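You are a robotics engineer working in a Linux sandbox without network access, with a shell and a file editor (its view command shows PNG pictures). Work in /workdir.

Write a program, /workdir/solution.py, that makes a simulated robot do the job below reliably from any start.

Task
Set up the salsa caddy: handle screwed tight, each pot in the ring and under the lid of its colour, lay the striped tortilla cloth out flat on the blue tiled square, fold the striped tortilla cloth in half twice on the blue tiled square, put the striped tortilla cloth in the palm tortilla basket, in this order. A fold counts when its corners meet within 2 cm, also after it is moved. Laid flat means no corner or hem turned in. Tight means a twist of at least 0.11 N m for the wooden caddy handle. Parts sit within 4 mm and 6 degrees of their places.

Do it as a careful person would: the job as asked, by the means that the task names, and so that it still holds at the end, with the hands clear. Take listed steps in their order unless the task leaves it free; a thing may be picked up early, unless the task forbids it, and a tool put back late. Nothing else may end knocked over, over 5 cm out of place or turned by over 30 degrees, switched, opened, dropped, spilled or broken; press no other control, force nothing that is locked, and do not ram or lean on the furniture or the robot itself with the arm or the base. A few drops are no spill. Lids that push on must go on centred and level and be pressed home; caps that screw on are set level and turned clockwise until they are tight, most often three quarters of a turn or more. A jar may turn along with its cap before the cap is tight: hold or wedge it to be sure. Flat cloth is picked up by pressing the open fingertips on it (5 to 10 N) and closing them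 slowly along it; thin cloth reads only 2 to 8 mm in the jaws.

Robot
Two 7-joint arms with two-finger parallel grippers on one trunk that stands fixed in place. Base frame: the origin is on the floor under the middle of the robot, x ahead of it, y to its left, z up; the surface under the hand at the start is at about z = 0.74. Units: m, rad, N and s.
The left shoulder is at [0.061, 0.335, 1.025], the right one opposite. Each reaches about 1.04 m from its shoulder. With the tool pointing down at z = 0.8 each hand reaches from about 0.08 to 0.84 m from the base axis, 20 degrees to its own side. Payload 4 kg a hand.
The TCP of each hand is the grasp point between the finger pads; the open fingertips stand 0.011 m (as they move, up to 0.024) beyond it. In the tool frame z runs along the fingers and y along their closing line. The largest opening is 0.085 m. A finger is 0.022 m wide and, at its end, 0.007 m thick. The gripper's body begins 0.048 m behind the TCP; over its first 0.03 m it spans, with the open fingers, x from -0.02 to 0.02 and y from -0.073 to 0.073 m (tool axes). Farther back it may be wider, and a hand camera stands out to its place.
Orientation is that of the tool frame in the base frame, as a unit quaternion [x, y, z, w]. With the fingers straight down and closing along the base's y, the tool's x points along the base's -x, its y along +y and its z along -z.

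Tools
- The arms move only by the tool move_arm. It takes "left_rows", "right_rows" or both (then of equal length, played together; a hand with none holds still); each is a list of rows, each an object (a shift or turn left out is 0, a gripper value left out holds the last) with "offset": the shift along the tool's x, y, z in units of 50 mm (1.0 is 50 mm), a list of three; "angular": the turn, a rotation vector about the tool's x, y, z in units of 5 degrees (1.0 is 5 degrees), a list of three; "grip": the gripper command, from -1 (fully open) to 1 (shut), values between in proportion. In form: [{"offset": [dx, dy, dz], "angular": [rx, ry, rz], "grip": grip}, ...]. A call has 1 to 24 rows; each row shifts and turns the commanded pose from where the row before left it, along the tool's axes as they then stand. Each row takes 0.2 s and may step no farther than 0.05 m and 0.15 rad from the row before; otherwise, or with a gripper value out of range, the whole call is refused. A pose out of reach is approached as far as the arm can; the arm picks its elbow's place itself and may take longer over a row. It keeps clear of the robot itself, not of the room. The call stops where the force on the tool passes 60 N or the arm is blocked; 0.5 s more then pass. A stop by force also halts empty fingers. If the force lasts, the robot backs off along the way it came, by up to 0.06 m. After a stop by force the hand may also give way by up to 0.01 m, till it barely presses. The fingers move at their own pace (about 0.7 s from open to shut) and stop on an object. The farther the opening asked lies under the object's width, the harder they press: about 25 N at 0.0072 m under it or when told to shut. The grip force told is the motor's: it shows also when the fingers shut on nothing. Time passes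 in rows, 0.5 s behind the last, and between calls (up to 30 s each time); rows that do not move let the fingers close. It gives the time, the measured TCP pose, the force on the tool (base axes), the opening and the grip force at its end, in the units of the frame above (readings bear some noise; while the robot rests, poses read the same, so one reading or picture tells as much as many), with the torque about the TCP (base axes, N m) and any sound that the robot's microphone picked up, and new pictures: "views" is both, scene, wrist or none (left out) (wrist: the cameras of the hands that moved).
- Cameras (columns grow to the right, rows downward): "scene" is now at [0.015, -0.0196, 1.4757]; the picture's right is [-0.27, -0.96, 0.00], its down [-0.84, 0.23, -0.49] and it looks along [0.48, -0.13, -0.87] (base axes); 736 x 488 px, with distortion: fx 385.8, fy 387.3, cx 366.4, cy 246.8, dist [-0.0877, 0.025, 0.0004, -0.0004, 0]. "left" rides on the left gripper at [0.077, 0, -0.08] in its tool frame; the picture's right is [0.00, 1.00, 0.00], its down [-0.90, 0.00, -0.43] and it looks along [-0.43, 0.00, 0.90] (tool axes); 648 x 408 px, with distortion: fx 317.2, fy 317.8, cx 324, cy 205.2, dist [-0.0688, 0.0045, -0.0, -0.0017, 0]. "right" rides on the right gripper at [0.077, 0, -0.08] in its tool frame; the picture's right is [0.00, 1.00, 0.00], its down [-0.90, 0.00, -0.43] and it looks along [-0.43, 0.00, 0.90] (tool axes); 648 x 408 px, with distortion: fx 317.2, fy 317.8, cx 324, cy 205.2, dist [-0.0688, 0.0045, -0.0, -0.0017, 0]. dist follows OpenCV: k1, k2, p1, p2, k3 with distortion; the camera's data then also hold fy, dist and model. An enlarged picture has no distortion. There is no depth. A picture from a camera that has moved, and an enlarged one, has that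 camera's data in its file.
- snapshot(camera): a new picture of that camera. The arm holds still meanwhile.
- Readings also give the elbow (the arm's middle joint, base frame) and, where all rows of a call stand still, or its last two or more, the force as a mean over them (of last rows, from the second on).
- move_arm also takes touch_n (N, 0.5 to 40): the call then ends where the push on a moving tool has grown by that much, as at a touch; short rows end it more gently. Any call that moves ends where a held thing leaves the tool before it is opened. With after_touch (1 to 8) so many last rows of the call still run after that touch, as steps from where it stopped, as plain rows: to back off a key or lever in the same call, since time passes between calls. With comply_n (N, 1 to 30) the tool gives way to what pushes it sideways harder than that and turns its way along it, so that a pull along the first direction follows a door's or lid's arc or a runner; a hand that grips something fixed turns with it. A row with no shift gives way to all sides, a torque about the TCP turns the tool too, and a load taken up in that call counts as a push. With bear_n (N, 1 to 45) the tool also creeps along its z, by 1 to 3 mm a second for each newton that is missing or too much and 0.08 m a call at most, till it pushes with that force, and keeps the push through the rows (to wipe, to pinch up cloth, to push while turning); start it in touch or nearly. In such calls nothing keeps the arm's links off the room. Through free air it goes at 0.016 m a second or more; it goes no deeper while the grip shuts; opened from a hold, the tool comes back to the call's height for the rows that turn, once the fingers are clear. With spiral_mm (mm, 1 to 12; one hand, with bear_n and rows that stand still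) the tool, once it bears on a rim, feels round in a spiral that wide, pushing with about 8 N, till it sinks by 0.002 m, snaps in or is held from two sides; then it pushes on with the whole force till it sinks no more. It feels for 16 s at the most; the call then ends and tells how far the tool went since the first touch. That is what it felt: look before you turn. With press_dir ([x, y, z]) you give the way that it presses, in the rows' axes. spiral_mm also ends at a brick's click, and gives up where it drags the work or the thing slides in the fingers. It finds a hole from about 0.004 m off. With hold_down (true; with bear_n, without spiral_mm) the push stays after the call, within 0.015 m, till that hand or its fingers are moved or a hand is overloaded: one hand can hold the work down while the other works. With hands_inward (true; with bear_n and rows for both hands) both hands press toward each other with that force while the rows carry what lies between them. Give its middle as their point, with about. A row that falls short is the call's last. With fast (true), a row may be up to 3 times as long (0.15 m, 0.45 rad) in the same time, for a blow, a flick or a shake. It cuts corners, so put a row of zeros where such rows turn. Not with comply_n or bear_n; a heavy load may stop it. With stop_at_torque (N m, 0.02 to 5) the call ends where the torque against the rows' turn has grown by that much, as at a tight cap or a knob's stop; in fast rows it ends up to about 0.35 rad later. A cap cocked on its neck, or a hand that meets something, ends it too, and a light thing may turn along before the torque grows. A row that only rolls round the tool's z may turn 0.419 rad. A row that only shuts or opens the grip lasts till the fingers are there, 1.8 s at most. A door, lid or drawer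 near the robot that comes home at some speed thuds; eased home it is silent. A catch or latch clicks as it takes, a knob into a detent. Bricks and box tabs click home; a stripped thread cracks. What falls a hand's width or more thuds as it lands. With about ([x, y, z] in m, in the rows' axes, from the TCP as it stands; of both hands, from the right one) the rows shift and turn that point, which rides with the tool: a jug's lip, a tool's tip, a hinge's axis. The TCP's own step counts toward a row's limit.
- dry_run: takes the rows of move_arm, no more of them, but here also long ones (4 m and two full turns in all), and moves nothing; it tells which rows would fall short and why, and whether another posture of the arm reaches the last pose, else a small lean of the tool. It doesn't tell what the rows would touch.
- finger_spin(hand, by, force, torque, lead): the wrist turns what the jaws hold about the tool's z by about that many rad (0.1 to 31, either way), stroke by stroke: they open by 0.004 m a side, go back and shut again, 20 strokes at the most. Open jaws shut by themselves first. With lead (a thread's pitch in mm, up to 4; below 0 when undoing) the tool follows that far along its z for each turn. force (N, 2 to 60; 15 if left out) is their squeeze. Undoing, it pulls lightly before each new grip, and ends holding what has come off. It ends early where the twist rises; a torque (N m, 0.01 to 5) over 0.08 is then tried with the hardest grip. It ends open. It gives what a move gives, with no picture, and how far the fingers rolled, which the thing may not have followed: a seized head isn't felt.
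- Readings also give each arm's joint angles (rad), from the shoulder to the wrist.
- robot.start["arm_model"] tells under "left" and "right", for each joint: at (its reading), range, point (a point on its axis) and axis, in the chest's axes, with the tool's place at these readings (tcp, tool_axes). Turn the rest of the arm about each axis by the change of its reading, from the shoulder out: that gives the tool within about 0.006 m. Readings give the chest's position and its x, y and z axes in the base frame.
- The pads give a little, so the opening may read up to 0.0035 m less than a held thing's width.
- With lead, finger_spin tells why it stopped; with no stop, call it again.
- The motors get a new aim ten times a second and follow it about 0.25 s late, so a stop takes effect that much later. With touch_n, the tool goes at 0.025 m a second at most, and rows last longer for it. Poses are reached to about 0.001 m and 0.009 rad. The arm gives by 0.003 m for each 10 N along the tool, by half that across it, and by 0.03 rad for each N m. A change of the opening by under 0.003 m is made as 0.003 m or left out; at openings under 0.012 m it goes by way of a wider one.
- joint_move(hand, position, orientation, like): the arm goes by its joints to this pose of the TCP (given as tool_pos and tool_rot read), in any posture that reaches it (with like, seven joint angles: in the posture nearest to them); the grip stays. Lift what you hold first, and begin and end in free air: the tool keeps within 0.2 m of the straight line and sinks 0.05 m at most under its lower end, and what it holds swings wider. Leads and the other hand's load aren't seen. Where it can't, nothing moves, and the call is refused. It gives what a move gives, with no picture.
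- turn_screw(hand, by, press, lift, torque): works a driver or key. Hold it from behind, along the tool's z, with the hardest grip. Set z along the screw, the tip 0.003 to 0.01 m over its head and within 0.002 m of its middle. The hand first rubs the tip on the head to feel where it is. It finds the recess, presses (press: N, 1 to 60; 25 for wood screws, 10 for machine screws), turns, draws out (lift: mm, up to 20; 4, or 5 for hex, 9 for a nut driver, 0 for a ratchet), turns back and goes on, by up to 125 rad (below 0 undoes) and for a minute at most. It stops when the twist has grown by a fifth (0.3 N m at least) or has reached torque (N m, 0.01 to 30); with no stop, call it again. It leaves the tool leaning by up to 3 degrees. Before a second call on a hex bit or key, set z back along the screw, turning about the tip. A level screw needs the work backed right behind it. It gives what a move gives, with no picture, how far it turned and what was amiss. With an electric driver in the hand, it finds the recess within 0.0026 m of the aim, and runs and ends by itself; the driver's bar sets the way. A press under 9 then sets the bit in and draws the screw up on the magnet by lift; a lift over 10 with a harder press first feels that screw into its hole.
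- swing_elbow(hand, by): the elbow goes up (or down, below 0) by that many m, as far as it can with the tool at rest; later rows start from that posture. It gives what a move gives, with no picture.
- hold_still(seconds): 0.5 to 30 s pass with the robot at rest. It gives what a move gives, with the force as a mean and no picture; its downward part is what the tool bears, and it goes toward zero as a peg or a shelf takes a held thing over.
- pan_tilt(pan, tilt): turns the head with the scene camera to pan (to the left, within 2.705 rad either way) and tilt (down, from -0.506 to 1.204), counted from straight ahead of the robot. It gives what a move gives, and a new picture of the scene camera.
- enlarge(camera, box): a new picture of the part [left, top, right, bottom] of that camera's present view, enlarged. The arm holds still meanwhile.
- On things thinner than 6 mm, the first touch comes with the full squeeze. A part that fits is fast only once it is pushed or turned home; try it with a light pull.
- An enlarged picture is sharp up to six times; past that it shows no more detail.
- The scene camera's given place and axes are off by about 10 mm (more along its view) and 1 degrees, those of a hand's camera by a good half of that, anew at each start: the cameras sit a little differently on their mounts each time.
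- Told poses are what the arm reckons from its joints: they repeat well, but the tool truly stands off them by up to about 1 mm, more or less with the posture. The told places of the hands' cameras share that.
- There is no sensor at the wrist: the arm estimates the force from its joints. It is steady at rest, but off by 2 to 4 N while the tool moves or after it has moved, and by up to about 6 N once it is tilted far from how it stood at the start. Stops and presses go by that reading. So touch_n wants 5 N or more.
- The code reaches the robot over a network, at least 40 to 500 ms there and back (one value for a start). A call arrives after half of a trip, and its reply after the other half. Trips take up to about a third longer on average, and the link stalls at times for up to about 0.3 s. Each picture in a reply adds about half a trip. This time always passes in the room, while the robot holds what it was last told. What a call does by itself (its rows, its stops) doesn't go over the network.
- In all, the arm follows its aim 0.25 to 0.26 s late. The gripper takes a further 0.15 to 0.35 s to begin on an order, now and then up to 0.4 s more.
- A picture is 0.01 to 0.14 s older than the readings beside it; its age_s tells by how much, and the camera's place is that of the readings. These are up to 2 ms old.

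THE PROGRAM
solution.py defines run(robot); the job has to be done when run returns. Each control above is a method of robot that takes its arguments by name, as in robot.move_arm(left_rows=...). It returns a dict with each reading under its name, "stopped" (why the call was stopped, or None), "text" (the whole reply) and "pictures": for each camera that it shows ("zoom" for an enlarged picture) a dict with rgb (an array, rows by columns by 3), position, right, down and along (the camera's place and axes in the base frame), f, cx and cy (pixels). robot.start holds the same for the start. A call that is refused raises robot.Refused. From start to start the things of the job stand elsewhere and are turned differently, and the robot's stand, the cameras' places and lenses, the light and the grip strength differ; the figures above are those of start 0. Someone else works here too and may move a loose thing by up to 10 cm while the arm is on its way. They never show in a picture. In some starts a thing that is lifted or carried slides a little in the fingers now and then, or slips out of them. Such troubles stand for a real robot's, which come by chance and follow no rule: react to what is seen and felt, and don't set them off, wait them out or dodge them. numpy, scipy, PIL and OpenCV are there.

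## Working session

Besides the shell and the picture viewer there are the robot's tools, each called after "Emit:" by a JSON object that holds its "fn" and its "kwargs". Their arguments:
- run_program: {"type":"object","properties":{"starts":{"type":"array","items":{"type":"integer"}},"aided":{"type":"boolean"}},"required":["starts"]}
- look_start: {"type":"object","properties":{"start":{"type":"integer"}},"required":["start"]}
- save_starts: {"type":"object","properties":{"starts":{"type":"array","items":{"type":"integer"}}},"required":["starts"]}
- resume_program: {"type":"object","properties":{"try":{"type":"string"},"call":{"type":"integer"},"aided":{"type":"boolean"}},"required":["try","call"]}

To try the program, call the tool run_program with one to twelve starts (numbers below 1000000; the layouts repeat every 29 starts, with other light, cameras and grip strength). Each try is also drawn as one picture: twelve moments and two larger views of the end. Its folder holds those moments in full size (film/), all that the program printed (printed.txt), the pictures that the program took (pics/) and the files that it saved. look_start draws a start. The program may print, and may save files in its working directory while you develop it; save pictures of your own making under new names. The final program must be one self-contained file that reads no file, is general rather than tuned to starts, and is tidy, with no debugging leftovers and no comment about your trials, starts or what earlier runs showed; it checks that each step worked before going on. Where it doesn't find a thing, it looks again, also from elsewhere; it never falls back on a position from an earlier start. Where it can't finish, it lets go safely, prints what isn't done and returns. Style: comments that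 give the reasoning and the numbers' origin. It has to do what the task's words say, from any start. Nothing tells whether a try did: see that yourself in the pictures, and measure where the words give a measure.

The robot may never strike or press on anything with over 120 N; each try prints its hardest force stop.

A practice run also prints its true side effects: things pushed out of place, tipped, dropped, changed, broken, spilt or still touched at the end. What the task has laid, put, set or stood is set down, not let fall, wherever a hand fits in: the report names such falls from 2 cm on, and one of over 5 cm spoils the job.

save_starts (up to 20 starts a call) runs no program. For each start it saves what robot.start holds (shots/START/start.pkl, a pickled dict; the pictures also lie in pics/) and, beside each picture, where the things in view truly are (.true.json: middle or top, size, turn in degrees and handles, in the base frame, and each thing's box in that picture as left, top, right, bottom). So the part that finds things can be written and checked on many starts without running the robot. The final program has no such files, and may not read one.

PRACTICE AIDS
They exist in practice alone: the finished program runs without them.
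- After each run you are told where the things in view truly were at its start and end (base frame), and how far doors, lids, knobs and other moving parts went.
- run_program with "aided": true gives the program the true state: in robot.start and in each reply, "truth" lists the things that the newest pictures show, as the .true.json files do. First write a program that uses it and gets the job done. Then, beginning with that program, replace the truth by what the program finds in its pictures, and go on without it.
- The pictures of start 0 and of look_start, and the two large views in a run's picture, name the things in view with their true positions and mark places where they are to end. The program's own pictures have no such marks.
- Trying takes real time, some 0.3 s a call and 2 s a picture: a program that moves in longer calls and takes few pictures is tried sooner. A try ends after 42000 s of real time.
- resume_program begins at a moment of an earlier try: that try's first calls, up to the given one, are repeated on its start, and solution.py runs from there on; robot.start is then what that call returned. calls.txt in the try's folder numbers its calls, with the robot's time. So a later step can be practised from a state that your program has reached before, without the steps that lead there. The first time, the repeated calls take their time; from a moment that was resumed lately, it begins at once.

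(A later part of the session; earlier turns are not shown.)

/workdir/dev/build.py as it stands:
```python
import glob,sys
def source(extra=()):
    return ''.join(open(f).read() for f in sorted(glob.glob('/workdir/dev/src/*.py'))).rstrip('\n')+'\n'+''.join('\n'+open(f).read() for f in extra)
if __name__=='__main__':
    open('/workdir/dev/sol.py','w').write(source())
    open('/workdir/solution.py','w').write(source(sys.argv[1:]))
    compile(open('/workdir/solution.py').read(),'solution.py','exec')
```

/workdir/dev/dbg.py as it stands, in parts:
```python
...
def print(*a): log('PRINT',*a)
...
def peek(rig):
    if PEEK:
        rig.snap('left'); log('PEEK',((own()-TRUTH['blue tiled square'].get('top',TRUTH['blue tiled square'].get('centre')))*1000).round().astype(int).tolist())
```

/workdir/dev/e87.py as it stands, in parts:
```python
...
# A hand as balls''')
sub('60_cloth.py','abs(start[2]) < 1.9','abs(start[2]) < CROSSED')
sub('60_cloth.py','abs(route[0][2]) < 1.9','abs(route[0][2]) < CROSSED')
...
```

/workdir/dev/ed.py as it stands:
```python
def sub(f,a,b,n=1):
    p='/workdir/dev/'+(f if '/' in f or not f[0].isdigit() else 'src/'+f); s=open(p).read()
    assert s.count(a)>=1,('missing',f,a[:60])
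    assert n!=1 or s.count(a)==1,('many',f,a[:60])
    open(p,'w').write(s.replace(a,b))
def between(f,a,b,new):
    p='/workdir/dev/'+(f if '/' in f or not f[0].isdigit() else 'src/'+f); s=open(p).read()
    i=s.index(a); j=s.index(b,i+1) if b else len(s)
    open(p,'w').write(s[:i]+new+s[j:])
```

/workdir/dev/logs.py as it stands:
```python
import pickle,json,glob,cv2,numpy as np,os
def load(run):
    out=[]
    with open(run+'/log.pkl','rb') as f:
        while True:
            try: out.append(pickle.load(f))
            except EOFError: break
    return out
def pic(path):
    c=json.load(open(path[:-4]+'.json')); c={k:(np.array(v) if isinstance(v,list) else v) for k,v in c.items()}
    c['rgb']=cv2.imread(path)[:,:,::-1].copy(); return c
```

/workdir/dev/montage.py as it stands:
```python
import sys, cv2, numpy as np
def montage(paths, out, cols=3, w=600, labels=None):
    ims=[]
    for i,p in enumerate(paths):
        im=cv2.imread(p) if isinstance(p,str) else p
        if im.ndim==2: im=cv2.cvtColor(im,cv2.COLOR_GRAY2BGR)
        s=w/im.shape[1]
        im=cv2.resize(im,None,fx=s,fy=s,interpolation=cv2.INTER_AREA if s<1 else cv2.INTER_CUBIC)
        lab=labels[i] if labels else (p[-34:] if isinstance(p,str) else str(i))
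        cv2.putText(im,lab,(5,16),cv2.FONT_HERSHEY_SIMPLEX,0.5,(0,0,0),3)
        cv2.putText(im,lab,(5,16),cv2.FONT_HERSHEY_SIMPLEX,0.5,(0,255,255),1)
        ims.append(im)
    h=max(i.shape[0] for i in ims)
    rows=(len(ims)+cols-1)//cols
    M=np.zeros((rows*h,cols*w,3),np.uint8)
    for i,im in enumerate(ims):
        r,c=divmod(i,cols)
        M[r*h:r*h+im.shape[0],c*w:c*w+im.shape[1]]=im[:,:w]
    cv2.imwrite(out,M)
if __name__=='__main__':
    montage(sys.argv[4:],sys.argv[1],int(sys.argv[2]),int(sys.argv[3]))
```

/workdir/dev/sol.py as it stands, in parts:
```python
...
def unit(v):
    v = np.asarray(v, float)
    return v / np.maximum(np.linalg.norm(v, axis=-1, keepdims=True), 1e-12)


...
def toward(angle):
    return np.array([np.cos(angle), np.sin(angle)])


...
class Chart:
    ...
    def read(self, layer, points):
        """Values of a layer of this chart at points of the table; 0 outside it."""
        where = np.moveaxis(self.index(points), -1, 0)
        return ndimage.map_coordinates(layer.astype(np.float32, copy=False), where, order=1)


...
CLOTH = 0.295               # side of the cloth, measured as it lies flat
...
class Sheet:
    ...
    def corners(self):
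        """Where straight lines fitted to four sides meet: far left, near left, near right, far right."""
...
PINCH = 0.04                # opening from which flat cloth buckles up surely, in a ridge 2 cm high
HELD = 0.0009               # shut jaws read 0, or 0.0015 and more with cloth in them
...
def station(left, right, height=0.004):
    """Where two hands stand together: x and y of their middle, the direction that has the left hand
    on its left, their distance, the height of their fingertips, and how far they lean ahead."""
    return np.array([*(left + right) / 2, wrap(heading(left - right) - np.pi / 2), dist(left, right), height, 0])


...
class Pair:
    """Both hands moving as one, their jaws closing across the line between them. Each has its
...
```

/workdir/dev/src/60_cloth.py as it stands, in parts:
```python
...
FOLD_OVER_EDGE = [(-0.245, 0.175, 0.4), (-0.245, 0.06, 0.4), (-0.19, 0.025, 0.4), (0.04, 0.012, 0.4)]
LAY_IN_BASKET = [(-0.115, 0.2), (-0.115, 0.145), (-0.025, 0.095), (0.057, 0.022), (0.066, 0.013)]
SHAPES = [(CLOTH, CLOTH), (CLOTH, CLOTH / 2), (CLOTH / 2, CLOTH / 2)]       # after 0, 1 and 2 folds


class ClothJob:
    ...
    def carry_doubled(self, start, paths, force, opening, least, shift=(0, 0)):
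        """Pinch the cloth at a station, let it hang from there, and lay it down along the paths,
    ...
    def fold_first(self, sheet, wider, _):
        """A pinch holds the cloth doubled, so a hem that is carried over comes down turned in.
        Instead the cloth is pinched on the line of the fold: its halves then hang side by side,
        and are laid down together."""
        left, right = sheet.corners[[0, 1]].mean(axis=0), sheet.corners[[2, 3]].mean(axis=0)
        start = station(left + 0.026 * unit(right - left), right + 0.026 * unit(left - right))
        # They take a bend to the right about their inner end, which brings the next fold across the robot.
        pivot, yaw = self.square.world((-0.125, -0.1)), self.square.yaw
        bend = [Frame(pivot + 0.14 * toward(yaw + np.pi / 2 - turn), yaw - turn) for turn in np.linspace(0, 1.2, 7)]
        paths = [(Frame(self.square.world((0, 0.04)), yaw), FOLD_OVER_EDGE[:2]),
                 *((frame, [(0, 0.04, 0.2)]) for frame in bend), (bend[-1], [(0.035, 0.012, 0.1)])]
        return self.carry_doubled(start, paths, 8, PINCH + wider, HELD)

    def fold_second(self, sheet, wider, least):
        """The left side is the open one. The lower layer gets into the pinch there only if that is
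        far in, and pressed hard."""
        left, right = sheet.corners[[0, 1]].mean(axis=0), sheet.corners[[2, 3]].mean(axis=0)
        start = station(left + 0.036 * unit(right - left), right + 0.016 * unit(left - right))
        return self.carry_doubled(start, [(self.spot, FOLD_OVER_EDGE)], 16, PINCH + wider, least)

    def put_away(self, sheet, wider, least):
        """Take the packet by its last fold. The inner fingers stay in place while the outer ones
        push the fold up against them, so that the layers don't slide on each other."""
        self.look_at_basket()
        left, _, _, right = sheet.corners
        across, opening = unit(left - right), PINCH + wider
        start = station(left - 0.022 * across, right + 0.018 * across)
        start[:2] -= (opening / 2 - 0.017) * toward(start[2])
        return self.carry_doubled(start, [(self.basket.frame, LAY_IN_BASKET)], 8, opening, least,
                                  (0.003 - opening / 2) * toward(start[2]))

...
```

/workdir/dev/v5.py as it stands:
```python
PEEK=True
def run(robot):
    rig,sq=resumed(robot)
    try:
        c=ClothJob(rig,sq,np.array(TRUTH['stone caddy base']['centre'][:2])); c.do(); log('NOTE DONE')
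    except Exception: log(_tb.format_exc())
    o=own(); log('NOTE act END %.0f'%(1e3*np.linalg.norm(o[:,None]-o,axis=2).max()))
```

```bash
cd /workdir/dev; python3 - <<'E'
import cv2,numpy as np
from common import montage
ims=[];L=[]
for r,fs in (('095',['153_left','156_left','157_zoom','161_left']),('096',['154_left','157_left','158_zoom','162_left'])):
    for f in fs:
        im=cv2.imread(f'/workdir/runs/{r}_start130/pics/{f}.png')
        if 'left' in f: im=im[68:408,154:494]
        ims.append(cv2.resize(im,(450,450),interpolation=cv2.INTER_CUBIC)); L.append(r+f)
montage(ims,'../view/a.png',4,450,L)
E
```

```text
(no output)
```

View /workdir/view/a.png

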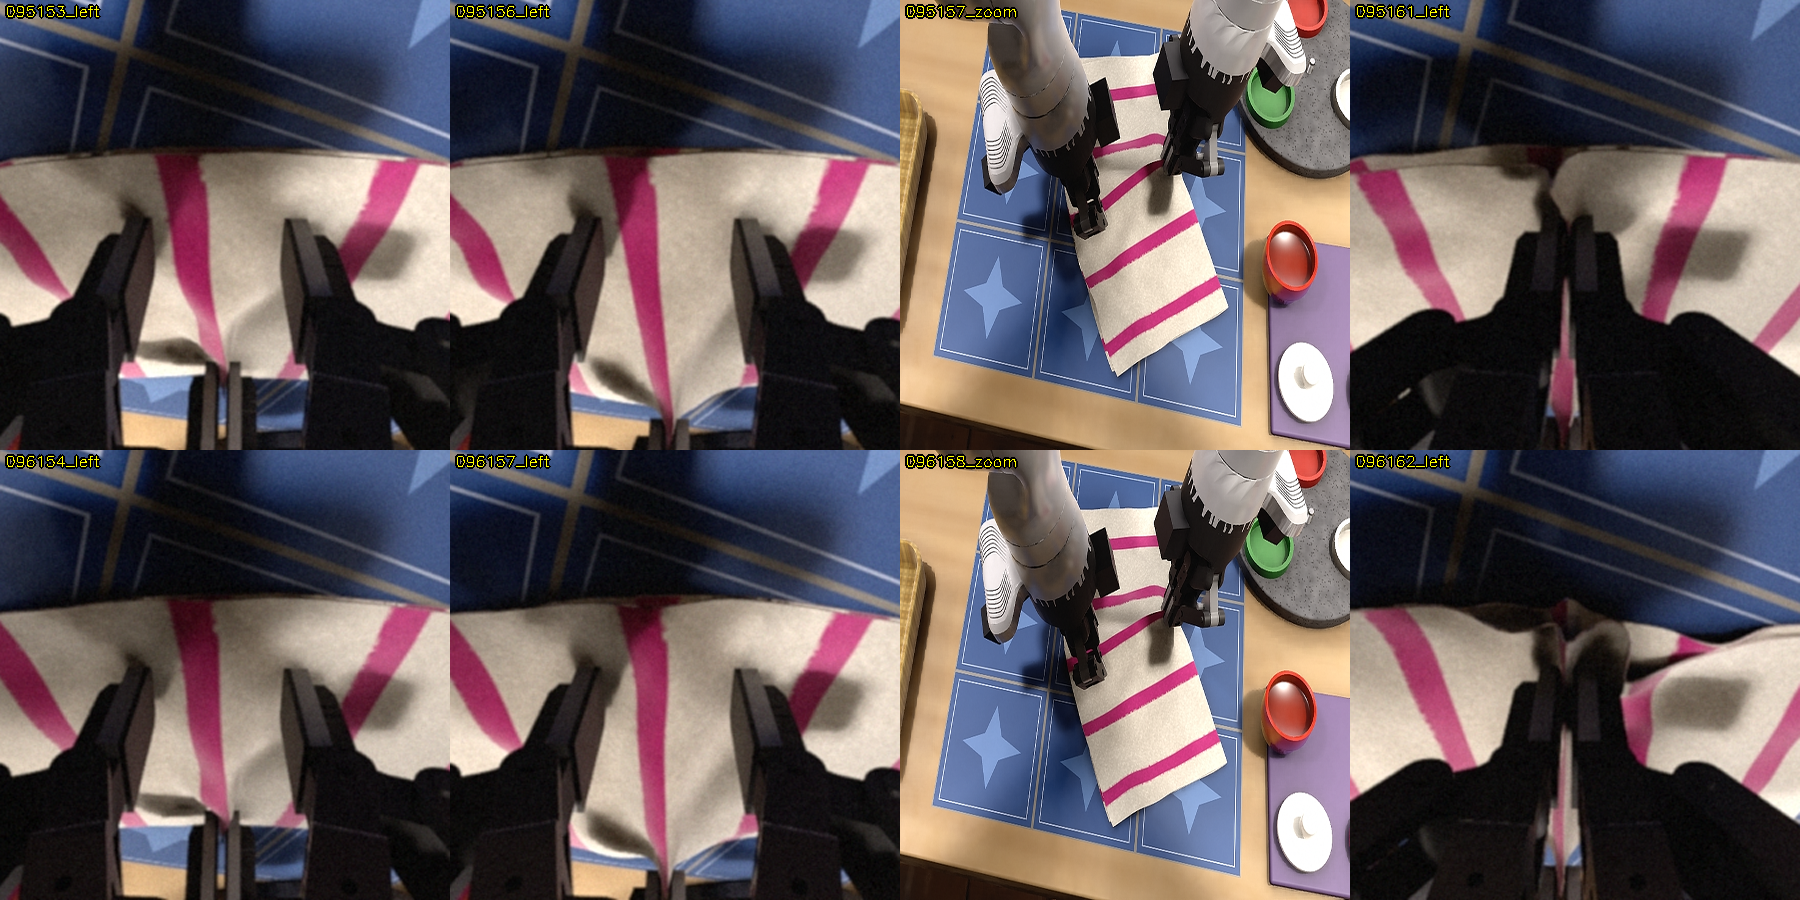

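```bash
cd /workdir/dev; python3 - <<'E'
from ed import *
sub('60_cloth.py','''SHAPES = [(CLOTH, CLOTH), (CLOTH, CLOTH / 2), (CLOTH / 2, CLOTH / 2)]       # after 0, 1 and 2 folds
''','''LIP = 0.008                 # the lower layer sticks out so far after the first fold, of the 2 cm allowed
SHAPES = [(CLOTH, CLOTH), (CLOTH, (CLOTH + LIP) / 2), (CLOTH / 2, (CLOTH + LIP) / 2)]       # after 0, 1 and 2 folds
''')
sub('60_cloth.py','''        # They take a bend to the right''','''        start[:2] -= LIP / 2 * toward(start[2])
        # They take a bend to the right''')
between('60_cloth.py','        """The left side is the open one.','    def put_away','''        """The left side is the open one. Fingertips drag only the layer that they touch, so there
        they stand on the lower layer's lip; its ridge takes the upper layer up with it."""
        left, right = sheet.corners[[0, 1]].mean(axis=0), sheet.corners[[2, 3]].mean(axis=0)
        start = station(left + 0.01 * unit(right - left), right + 0.016 * unit(left - right))
        return self.carry_doubled(start, [(self.spot, FOLD_OVER_EDGE)], 8, PINCH + wider, HELD)

''')
E
cat > v6.py <<'E'
_cd=Pair.come_down
def _dcd(self,*a):
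    _cd(self,*a); peek(self.rig)
Pair.come_down=_dcd
E
python3 build.py dbg.py resumed.py v5.py v6.py
```

```text
(no output)
```

Emit:
{"fn": "resume_program", "kwargs": {"try": "073_start130", "call": 96, "aided": true}}

```text
start 130: the program ran to its end; ended at 322 s after 46 calls; force stops 0; side effects: none; picture: runs/097_start130/film.png
truly, at the start (base frame, m): stone caddy base middle [0.559, -0.22, 0.756], turned -84.0 degrees; red salsa pot middle [0.363, -0.186, 0.769], turned 141.0 degrees; red pot lid middle [0.283, -0.288, 0.763], turned -88.0 degrees; green salsa pot middle [0.275, -0.47, 0.769], turned 65.0 degrees; green pot lid middle [0.285, -0.366, 0.763], turned -88.0 degrees; white cream pot middle [0.365, -0.363, 0.769], turned -88.0 degrees; white pot lid middle [0.28, -0.21, 0.763], turned -88.0 degrees; wooden caddy handle middle [0.357, -0.442, 0.81], turned -88.0 degrees; striped tortilla cloth middle [0.605, 0.383, 0.756], its own corners [[0.729, 0.35, 0.766], [0.675, 0.429, 0.743], [0.564, 0.349, 0.747], [0.629, 0.351, 0.747]], 24% lying open; blue tiled square top [0.415, 0.03, 0.74], turned 90.0 degrees; tortilla basket top [0.34, 0.361, 0.745], turned -88.0 degrees; palm tortilla basket middle [0.34, 0.361, 0.76], turned -88.0 degrees; caddy leaflet middle [0.821, -0.075, 0.873], turned -90.0 degrees; purple prep board middle [0.324, -0.322, 0.744], turned -88.0 degrees
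truly, at the end (base frame, m): stone caddy base middle [0.559, -0.22, 0.756], turned -84.0 degrees; red salsa pot middle [0.363, -0.186, 0.769], turned 141.0 degrees; red pot lid middle [0.283, -0.288, 0.763], turned -88.0 degrees; green salsa pot middle [0.275, -0.47, 0.769], turned 65.0 degrees; green pot lid middle [0.285, -0.366, 0.763], turned -88.0 degrees; white cream pot middle [0.365, -0.363, 0.769], turned -88.0 degrees; white pot lid middle [0.28, -0.21, 0.763], turned -88.0 degrees; wooden caddy handle middle [0.357, -0.442, 0.81], turned -88.0 degrees; striped tortilla cloth middle [0.388, 0.018, 0.747], its own corners [[0.277, -0.003, 0.741], [0.282, 0.0, 0.75], [0.321, 0.104, 0.747], [0.325, 0.082, 0.741]], 31% lying open; blue tiled square top [0.415, 0.03, 0.74], turned 90.0 degrees; tortilla basket top [0.34, 0.361, 0.745], turned -88.0 degrees; palm tortilla basket middle [0.34, 0.361, 0.76], turned -88.0 degrees; purple prep board middle [0.324, -0.322, 0.744], turned -88.0 degrees
```

```bash
cd /workdir/dev; cat > rv.py <<'E'
import cv2,numpy as np,sys,glob
from common import montage
ims=[];L=[]
for p in sorted(glob.glob(f'/workdir/runs/{sys.argv[1]}_*/pics/*_left.png'))[int(sys.argv[2]):]:
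    im=cv2.imread(p)[68:408,154:494]; ims.append(cv2.resize(im,(400,400),interpolation=cv2.INTER_CUBIC)); L.append(p[-12:-9])
montage(ims,'../view/a.png',4,400,L)
E
r=097; python3 folds.py "$r*"; grep -E "^PEEK|NOTE (act|pinch|look)" ../runs/${r}_start130/out.txt | sed -E 's/open.*\] ([0-9.]+) \[\[/[[/' | cut -c1-130; python3 rv.py $r 3
```

```text
097:130  F1   12 a-b( 12, -2, -1) d-c(  7,  5, -5)                  [1.7, 1.7] 2 open 0.50 sides 300 144 291 148 blunt 7 5 2 0 
097:130  F2  115 a-b(-48,-85,  0) d-c(-39,-104,  3) b-c(  4,-22, -6) [2.0, 3.1] 3 open 0.31 sides 116 240 248 142 blunt 6 1 95 0 
NOTE look 1 [[143, 164, 1], [143, -127, 1], [-144, -138, 6], [-149, 159, 1]]
PEEK [[143, 165, 1], [143, -126, 1], [-144, -138, 6], [-149, 159, 1]]
NOTE pinch [0.0017, 0.0017] [44.4, 44.7]
PEEK [[125, 166, 1], [125, -128, 1], [-131, -137, 6], [-134, 158, 1]]
PEEK [[-246, 192, 38], [-255, -100, 38], [-270, -110, 43], [-248, 180, 41]]
NOTE act F1
NOTE look 2 [[120, 86, 1], [-161, -10, 1], [-168, -15, 6], [108, 88, 2]]
PEEK [[120, 87, 1], [-161, -10, 1], [-168, -15, 6], [108, 89, 2]]
NOTE pinch [0.002, 0.0031] [12.5, 16.9]
PEEK [[106, 80, 1], [-145, -5, 1], [-150, -9, 6], [97, 79, 2]]
PEEK [[-231, 7, -5], [-256, 14, 5], [-276, 79, 45], [-234, 82, 45]]
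NOTE act F2
NOTE look 3 [[-138, -33, 1], [-133, -30, 10], [-94, 74, 7], [-90, 52, 1]]
NOTE act END 116
```

View /workdir/view/a.png

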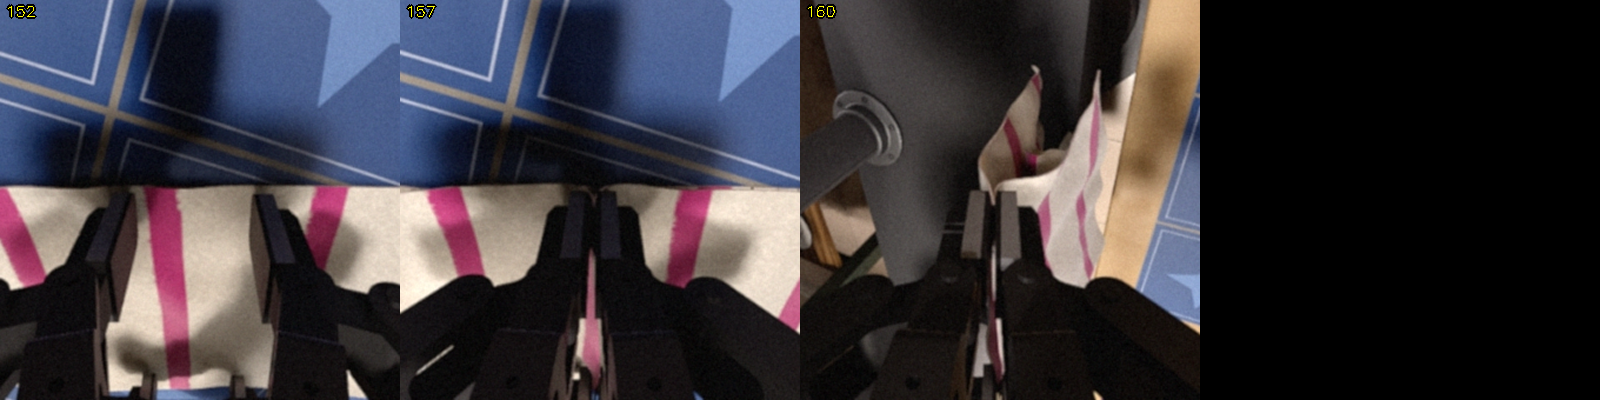

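```bash
cd /workdir/dev; cat > pf.py <<'E'
import sys,glob,re,numpy as np
for r in sys.argv[1:]:
  for run in sorted(glob.glob('/workdir/runs/'+r)):
    L=open(run+'/out.txt').read().split('\n'); buf=[];on=0
    for i,l in enumerate(L):
        if l.startswith('NOTE pinch'):
            buf=[]
            t0=float(re.search(r't=([\d.]+)',L[i-2]).group(1)) if 't=' in L[i-2] else 0
            for m in L[i-1:i+9]:
                if 'move_arm' in m and len(buf)<3: buf.append('%.1f:'%(float(re.search(r't=([\d.]+)',m).group(1))-t0)+' '.join('%.1f/%2.0f'%(float(o)*1e3,float(g)) for o,g in re.findall(r' o=([-\d.e]+) g=([-\d.e]+)',m)))
        if l.startswith('NOTE act F'): print(run[14:],l.split()[2].ljust(3),' | '.join(buf))
E
python3 pf.py '09[2357]*' | sort -k2,2 -s; sed -n '/act F1/,$p' ../runs/097_start130/out.txt | grep move_arm | sed -E 's/ Mz=[^ ]*//g; s/ q7=[^ ]* e=\[[^]]*\]//g' | cut -c1-260 | sed -n 3,12p
```

```text
092_start130 F1  14.2:2.0/18 2.0/12 | 19.7:2.0/18 2.0/12 | 20.9:2.0/18 2.0/12
093_start186 F1  12.6:1.9/37 1.6/37 | 18.8:1.6/36 1.6/37 | 20.2:1.6/37 1.6/37
093_start187 F1  20.5:1.6/41 1.6/40 | 27.2:1.6/40 1.6/40 | 28.5:1.6/40 1.6/40
093_start189 F1  9.1:1.9/15 1.9/16 | 15.0:1.9/14 1.9/16 | 16.3:1.9/15 1.9/16
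093_start191 F1  8.7:2.1/18 2.1/19 | 14.3:2.1/18 2.1/18 | 15.6:2.1/18 2.1/18
093_start192 F1  9.0:2.0/10 2.4/11 | 14.5:2.0/10 2.0/10 | 15.6:2.0/10 2.0/10
093_start192 F1  7.2:1.5/42 2.0/42 | 12.9:1.5/42 2.0/42 | 14.0:1.5/41 2.0/42
093_start193 F1  15.7:1.7/43 1.9/43 | 21.2:1.7/43 1.7/43 | 22.4:1.7/43 1.7/44
093_start194 F1  9.1:1.9/ 9 1.9/17 | 14.9:1.9/ 9 1.9/18 | 16.3:1.9/ 8 1.9/17
093_start195 F1  15.3:2.0/43 2.0/43 | 21.4:2.0/43 2.0/44 | 22.9:2.0/43 2.0/42
093_start196 F1  9.0:2.3/ 5 2.1/11 | 15.0:2.3/ 6 2.1/11 | 16.4:2.3/ 5 2.1/11
093_start197 F1  9.2:2.0/17 2.0/24 | 15.3:2.0/17 2.0/24 | 16.6:2.0/17 2.0/24
095_start130 F1  7.4:1.7/44 1.7/45 | 13.2:1.7/45 1.7/45 | 14.4:1.7/44 1.7/45
097_start130 F1  6.4:1.7/44 1.7/45 | 11.9:1.7/45 1.7/45 | 13.1:1.7/44 1.7/45
092_start130 F2  9.5:2.4/45 2.7/21 | 15.1:2.4/45 2.7/21 | 16.2:2.4/44 2.7/21
093_start186 F2  10.7:2.6/37 2.9/ 9 | 17.1:1.9/37 2.9/ 9 | 18.5:1.9/36 2.9/10
093_start187 F2  9.3:3.2/ 8 2.4/40 | 15.1:2.4/ 6 2.4/40 | 16.0:2.4/ 6 2.4/40
093_start189 F2  9.8:3.0/10 3.0/14 | 15.7:2.2/ 8 3.0/14 | 16.6:2.2/ 9 3.0/14
093_start191 F2  12.2:2.4/18 2.4/36 | 18.0:2.1/16 2.4/36 | 19.2:2.1/16 2.4/36
093_start192 F2  3.7:2.4/14 2.0/27 | 9.3:2.0/13 1.5/26 | 10.1:2.0/12 1.5/27
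093_start193 F2  11.1:3.1/11 4.1/ 6 | 16.7:2.9/11 3.6/ 6 | 17.8:2.9/11 3.6/ 6
093_start194 F2  16.0:8.4/29 3.6/ 6 | 21.8:2.9/ 6 3.6/ 6 | 22.7:2.9/ 7 3.6/ 6
093_start195 F2  4.3:2.7/43 5.6/ 6 | 10.4:2.4/43 2.0/43 | 11.9:2.4/43 2.0/44
093_start196 F2  3.9:2.3/27 2.3/14 | 9.9:2.1/27 2.1/12 | 11.2:2.1/27 2.1/11
093_start197 F2  6.2:2.3/29 2.3/36 | 12.1:2.3/28 2.3/37 | 13.3:2.3/28 2.3/37
095_start130 F2  10.5:2.0/18 | 12.7:2.0/18 2.7/15 | 17.9:2.0/18 2.7/15
097_start130 F2  14.1:2.0/12 3.1/17 | 19.9:2.0/13 3.1/16 | 21.1:2.0/12 3.1/18
092_start130 F2x 6.8:2.0/45 2.4/45 | 8.3:2.0/45 2.4/45 | 10.5:50.3/ 0 50.7/ 0
093_start187 F2x 3.9:2.0/16 2.4/40 | 5.4:2.0/16 2.4/40 | 7.8:51.6/ 0 50.4/ 0
093_start191 F2x 6.6:2.1/36 2.4/36 | 8.0:2.1/36 2.4/36 | 10.3:50.4/ 0 50.8/ 0
093_start193 F2x 8.8:1.7/42 2.4/21 | 10.1:1.7/43 2.4/21 | 12.3:50.4/ 0 49.9/ 1
093_start194 F2x 8.9:1.9/42 2.9/16 | 10.4:1.9/42 2.9/17 | 12.7:50.4/ 0 50.4/ 0
093_start195 F2x 4.1:2.0/43 2.0/20 | 5.7:2.0/43 2.0/20 | 8.2:50.8/ 0 50.8/ 0
092_start130 F3  4.2:2.7/44 8.2/21 | 9.9:2.7/44 2.4/44 | 12.0:2.7/45 2.4/45
093_start186 F3  4.3:3.2/ 8 4.5/10 | 10.5:3.2/ 7 3.8/ 9 | 12.9:3.2/ 7 3.8/ 8
093_start193 F3  3.9:4.1/ 9 3.6/ 7 | 9.4:3.6/ 6 1.9/43 | 11.2:3.6/ 6 1.9/42
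093_start194 F3  4.1:2.9/19 1.9/16 | 10.1:2.9/18 1.9/16 | 13.0:2.9/18 1.9/15
093_start197 F3  4.3:4.8/ 6 2.9/19 | 10.3:2.9/37 2.9/19 | 12.4:2.9/37 2.9/19
  #27 move_arm t=276.5 real=283 {'bear_n': 8} l[4] p=[0.3921, 0.0637, 0.7645] F=[0.0, -0.2, 7.0] o=0.0401 g=0.2 r[4] p=[0.4336, -0.0527, 0.7648] F=[1.4, -0.6, 7.6] o=0.0401 g=1.3  
  #28 move_arm t=277.9 real=294 {'bear_n': 8} l[4] p=[0.3923, 0.0636, 0.7645] F=[-0.2, -0.1, 8.0] o=0.0401 g=1.1 r[4] p=[0.4337, -0.0527, 0.7647] F=[1.3, -0.7, 7.5] o=0.0401 g=1.7  
  #29 move_arm t=292.0 real=468 {'bear_n': 8} l[15] p=[0.3912, 0.0633, 0.766] F=[-0.6, -0.7, 8.3] o=0.002 g=12.5 r[15] p=[0.4331, -0.0532, 0.7665] F=[-1.5, -0.3, 7.9] o=0.0031 g=16.9  
  #31 move_arm t=297.8 real=533  l[24] p=[0.1795, 0.1063, 0.9352] F=[1.3, -0.4, -0.7] o=0.002 g=12.7 r[24] p=[0.1786, -0.019, 0.9325] F=[-1.1, 0.5, 0.1] o=0.0031 g=16.5  
  #32 move_arm t=299.0 real=544  l[3] p=[0.1796, 0.1062, 0.9352] F=[1.1, -0.5, -0.9] o=0.002 g=12.2 r[3] p=[0.1792, -0.0193, 0.9321] F=[-1.0, 0.6, 0.0] o=0.0031 g=17.5  
  #34 move_arm t=304.7 real=602  l[24] p=[0.3672, 0.1076, 0.7783] F=[-2.1, -0.4, -0.9] o=0.002 g=12.8 r[24] p=[0.368, -0.0192, 0.7799] F=[-1.2, 1.6, 0.7] o=0.0031 g=16.9  
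  #35 move_arm t=307.3 real=629  l[10] p=[0.4616, 0.1073, 0.7723] F=[0.4, -2.4, -0.1] o=0.002 g=13.0 r[10] p=[0.4632, -0.0187, 0.774] F=[-0.3, 4.4, 0.5] o=0.0031 g=17.4  
  #36 move_arm t=309.2 real=640  l[4] p=[0.4627, 0.1074, 0.7725] F=[1.3, -1.8, -1.0] o=0.0221 g=0.0 r[4] p=[0.4632, -0.0186, 0.7741] F=[0.7, 2.0, -0.6] o=0.0221 g=0.0  
  #37 move_arm t=310.1 real=646  l[1] p=[0.4632, 0.1079, 0.7872] F=[-0.5, 0.6, 1.3] o=0.0221 g=0.1 r[1] p=[0.4649, -0.0183, 0.7876] F=[0.1, 0.3, -1.1] o=0.0221 g=0.0  
  #38 move_arm t=312.2 real=651  l[7] p=[0.4645, 0.1071, 0.9219] F=[0.2, -1.1, 0.3] o=0.0401 g=0.1 r[7] p=[0.4638, -0.0189, 0.921] F=[0.4, 0.3, -0.8] o=0.0401 g=0.0  
```

```bash
cd /workdir/dev; ls; wc -l src/*; cat src/55_grip.py
```

```text
aa.py
build.py
c0.py
common.py
dbg.py
e1.py
e2.py
e3.py
e87.py
ed.py
fl.py
folds.py
full.py
fv.py
hang.py
ids.py
jl.py
kin.py
kinks.py
last.sh
lk.py
ln.py
logs.py
looks.py
lz.py
mock.py
montage.py
pa.py
pe.py
pf.py
pk.py
pm.py
res.py
resumed.py
riv.py
rs.sh
rv.py
seq.py
sh.sh
sol.py
src
src_066
src_077
src_083
src_086
src_091
src_092
t.py
t1.py
t2.py
t_b.py
t_b2.py
t_base.py
t_base2.py
t_c0.py
t_c1.py
t_c2.py
t_c3.py
t_cal.py
t_cal2.py
t_cal3.py
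t_col.py
t_edge.py
t_hold.py
t_in.py
t_l2.py
t_lay.py
t_mock.py
t_prof.py
t_rim.py
t_rim2.py
t_room.py
t_slide.py
t_v.py
tr.py
tv.py
v1.py
v2.py
v3.py
v4.py
v5.py
v6.py
var.py
vars.py
w1.py
w2.py
w3.py
w4.py
w5.py
w6.py
w7.py
w8.py
x1.py
x2.py
x3.py
xlib.py
y1.py
y2.py
y3.py
y4.py
y5.py
y6.py
y7.py
z1.py
z10.py
z11.py
z12.py
z13.py
z14.py
z15.py
z16.py
z17.py
z18.py
z2.py
z3.py
z4.py
z5.py
z6.py
z7.py
z8.py
z8r.py
z9.py
zm.py
zo.py
zz.py
  150 src/00_head.py
  148 src/10_camera.py
  194 src/20_motion.py
  237 src/30_parts.py
  311 src/40_caddy.py
  216 src/50_sheet.py
  166 src/55_grip.py
  340 src/60_cloth.py
   53 src/90_main.py
 1815 total
# ---------------------------------------------------------------- holding the cloth

PINCH = 0.04                # opening from which flat cloth buckles up surely, in a ridge 2 cm high
HELD = 0.0009               # shut jaws read 0, or 0.0015 and more with cloth in them
DOUBLE = 0.0022             # a ridge of one layer reads 0.0015 to 0.0021, one of two layers more
CROSSED = 1.7               # the line between the hands can't turn farther: the forearms would meet
# A hand as balls (x, y, z, radius) in its tool frame, measured in pictures: fingers and their
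# links, the camera and its bracket, the box opposite to that, the body and the wrist.
HAND_SHAPE = np.array([(0, 0.02, 0.008, 0.014), (0, -0.02, 0.008, 0.014), (0, 0.035, -0.025, 0.018),
                       (0, -0.035, -0.025, 0.018), (0, 0.045, -0.06, 0.025), (0, -0.045, -0.06, 0.025),
                       (0.08, 0, -0.088, 0.024), (0.06, 0, -0.125, 0.025), (-0.042, 0, -0.085, 0.026),
                       (0, 0, -0.1, 0.045), (0, 0, -0.16, 0.05), (0, 0, -0.23, 0.06), (0, 0, -0.31, 0.07)])


def hand_balls(hand, pose):
    """The hand's balls in the base frame, and one more for the forearm, on its way to the shoulder."""
    balls = np.column_stack([pose[0] + HAND_SHAPE[:, :3] @ pose[1].T, HAND_SHAPE[:, 3]])
    return np.vstack([balls, balls[-1] + [*0.11 * unit(SHOULDER[hand][:2] - balls[-1, :2]), 0, -0.02]])


def tips_at(hand, xy, height, yaw, lean=(0, 0, 0)):
    """The pose that has the fingertips at this place; on the table, level with each other if it can be."""
    arguments = hand, above(xy, height), pointing_down(yaw, lean), (0, 0, fingertips(PINCH / 2))
    pose = within_reach(*arguments, level_jaws=height < 0.03 and abs(arguments[2][2, 1]) < 0.01)
    return pose if pose[1][2, 2] < -np.cos(0.62) else within_reach(*arguments)


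def room(hand, pose, blocks):
    """The hand's gap to the blocks. A lean that lifts a fingertip off the table counts as no room."""
    gap = min(block.clearance(hand_balls(hand, pose)) for block in blocks)
    return min(gap, 0.2 - abs(pose[1][2, 1])) if (pose[0] + fingertips(0) * pose[1][:, 2])[2] < TABLE + 0.0075 else gap


def press(rig, hands, force=7):
    """Bear on the table with the fingertips; the push takes a second or two to build up."""
    for _ in range(5):
        rig.move(Leg(dict.fromkeys(hands), rows=4), bear_n=force)
        if min(rig.force(hand)[2] for hand in hands) > force - 2:
            return


def level_with(rig, poses):
    """The poses, at the height at which the hands now bear on the table."""
    return {hand: (np.append(pos[:2], rig.pos(hand)[2]), rot) for hand, (pos, rot) in poses.items()}


def pinch(rig, goals, force=7):
    """Press on the cloth and close slowly along it, while the hands slide to their goals.
    Returns whether every hand has got some of it."""
    hands = list(goals)
    press(rig, hands, force)
    goals = level_with(rig, goals)
    for _ in range(3):
        width = max(rig.opening(hand) for hand in hands)
        try:
            rig.move(Leg(goals, opening=(width, 0), rows=width / 0.0041 + 0.1),
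                     Leg(dict.fromkeys(hands), rows=5), bear_n=force)       # the squeeze lags by up to a second
            break
        except Slipped:     # a heap that gives way between the fingers is reported so too
            pass
    note("pinch", [rig.opening(hand) for hand in hands], [rig.state[hand + "_finger_force"] for hand in hands])
    return min(rig.opening(hand) for hand in hands) > HELD


def check_hold(rig, hands):
    if min(rig.opening(hand) for hand in hands) < HELD:
        raise Slipped("the cloth slipped out of the fingers")


def station(left, right, height=0.004):
    """Where two hands stand together: x and y of their middle, the direction that has the left hand
    on its left, their distance, the height of their fingertips, and how far they lean ahead."""
    return np.array([*(left + right) / 2, wrap(heading(left - right) - np.pi / 2), dist(left, right), height, 0])


def altered(place, span=None, height=None):
    return np.array([*place[:3], place[3] if span is None else span, place[4] if height is None else height, place[5]])


def stations(frame, span, path):
    """The stations of a path that is given as (x in the frame, height) or (x, height, lean)."""
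    return [np.array([*frame.world((x, 0)), frame.yaw, span, height, sum(lean)]) for x, height, *lean in path]


class Pair:
    """Both hands moving as one, their jaws closing across the line between them. Each has its
    camera on the outside or (flipped) on the inside, as suits the stations on its `route` best."""

    def __init__(self, rig, blocks, route):
        self.rig, self.blocks, self.place = rig, blocks, route[0]
        options = []
        for self.flips in itertools.product((0, np.pi), repeat=2):
            gaps, poses = zip(*map(self.stand, route))
            turns = np.unwrap([[wrist_turn(hand, pos, yaw_and_lean(rot)[0]) for hand, (pos, rot) in both.items()]
                               for both in poses], axis=0)
            options.append((min(*gaps, 0.05 * (3.15 - np.abs(turns).max())) - 1e-4 * sum(self.flips), self.flips))
        self.margin, self.flips = max(options)

    def stand(self, place):
        """The least gap and the hands' poses at a station. The hands lean about their closing
        lines, no more than keeps them 0.015 m off each other and off what stands about."""
        frame, leans = Frame(place[:2], place[2]), np.arange(-0.45, 0.46, 0.05)
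        yaws = place[2] + np.add(self.flips, (-np.pi / 2, np.pi / 2))
        poses = [[tips_at(hand, frame.world((0, SIDE[hand] * place[3] / 2)), place[4], yaw,
                          lean * pointing_down(yaw)[:, 1] + place[5] * np.append(frame.axes[1], 0))
                  for lean in leans] for hand, yaw in zip(HANDS, yaws)]
        left, right = (np.array([hand_balls(hand, pose) for pose in side]) for hand, side in zip(HANDS, poses))
        left, right = left[:, None, :, None], right[None, :, None, :]
        between = (np.linalg.norm(left[..., :3] - right[..., :3], axis=-1) - left[..., 3] - right[..., 3]).min(axis=(2, 3))
        free = np.minimum.outer(*([room(hand, pose, self.blocks) for pose in side] for hand, side in zip(HANDS, poses)))
        gaps, slant = np.minimum(np.minimum(between, free), 0.015), np.add.outer(leans ** 2, leans ** 2)
        best = np.unravel_index(np.argmax(gaps - 0.04 * slant), gaps.shape)
        return gaps[best] - 0.01 * slant[best], {hand: side[number] for hand, side, number in zip(HANDS, poses, best)}

    def glide(self, route, speed=0.13, opening=None, **options):
        legs = []
        for place in route:
            steps = np.linspace(self.place, place, 2 + int(abs(place[2] - self.place[2]) / 0.24))[1:]
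            legs += [Leg(self.stand(step)[1], speed if self.place[4] > 0.055 else speed / 2, opening) for step in steps]
            self.place = place
        return self.rig.move(*legs, **options)

    def come_down(self, opening=PINCH):
        """The hands turn while they are well apart, and above the caddy's handle (0.142 m)."""
        note("pair", self.place, self.flips, self.margin)
        if self.margin < 0:
            raise Trouble("there is no room for the hands at the cloth")
        self.glide([altered(self.place, max(self.place[3], 0.26), 0.19), altered(self.place, height=0.16),
                    altered(self.place, height=0.026), self.place], 0.2, opening)

    def lift(self, height, then):
        self.glide([altered(self.place, height=height), then])
        self.rig.move(Leg(dict.fromkeys(HANDS), rows=3))        # lets the cloth stop swinging
        note("lifted", [self.rig.opening(hand) for hand in HANDS])
        check_hold(self.rig, HANDS)

    def pinch(self, place, force=7):
        self.place = place
        return pinch(self.rig, self.stand(place)[1], force)

    def slide(self, place, force, **jaws):
        """Move with the fingertips pressed on: they grip the cloth better than the table does."""
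        press(self.rig, HANDS, force)
        self.place = place
        self.rig.move(Leg(level_with(self.rig, self.stand(place)[1]), 0.04, **jaws), bear_n=force)

    def smooth_out(self, place, opening=PINCH):
        """Opening the jaws on the table draws the pinched ridge out flat."""
        with contextlib.suppress(Slipped):      # the ridge is meant to leave them
            self.slide(place, 8, opening=(0.004, opening), rows=8)
        self.leave()

    def let_go(self, opening):
        self.rig.move(Leg(dict.fromkeys(HANDS), opening=opening, rows=4))
        self.leave()

    def leave(self):
        """The jaws open on the way up, so that no crease stays wedged between them."""
        for place, opening in ((altered(self.place, height=0.025), None), (altered(self.place, height=0.16), PINCH),
                               (altered(self.place, max(self.place[3], 0.26), 0.2), None)):
            try:
                self.glide([place], 0.2, opening)
            except Slipped:     # open fingers that come off the cloth can be reported so too
                self.glide([place], 0.2, opening)
```

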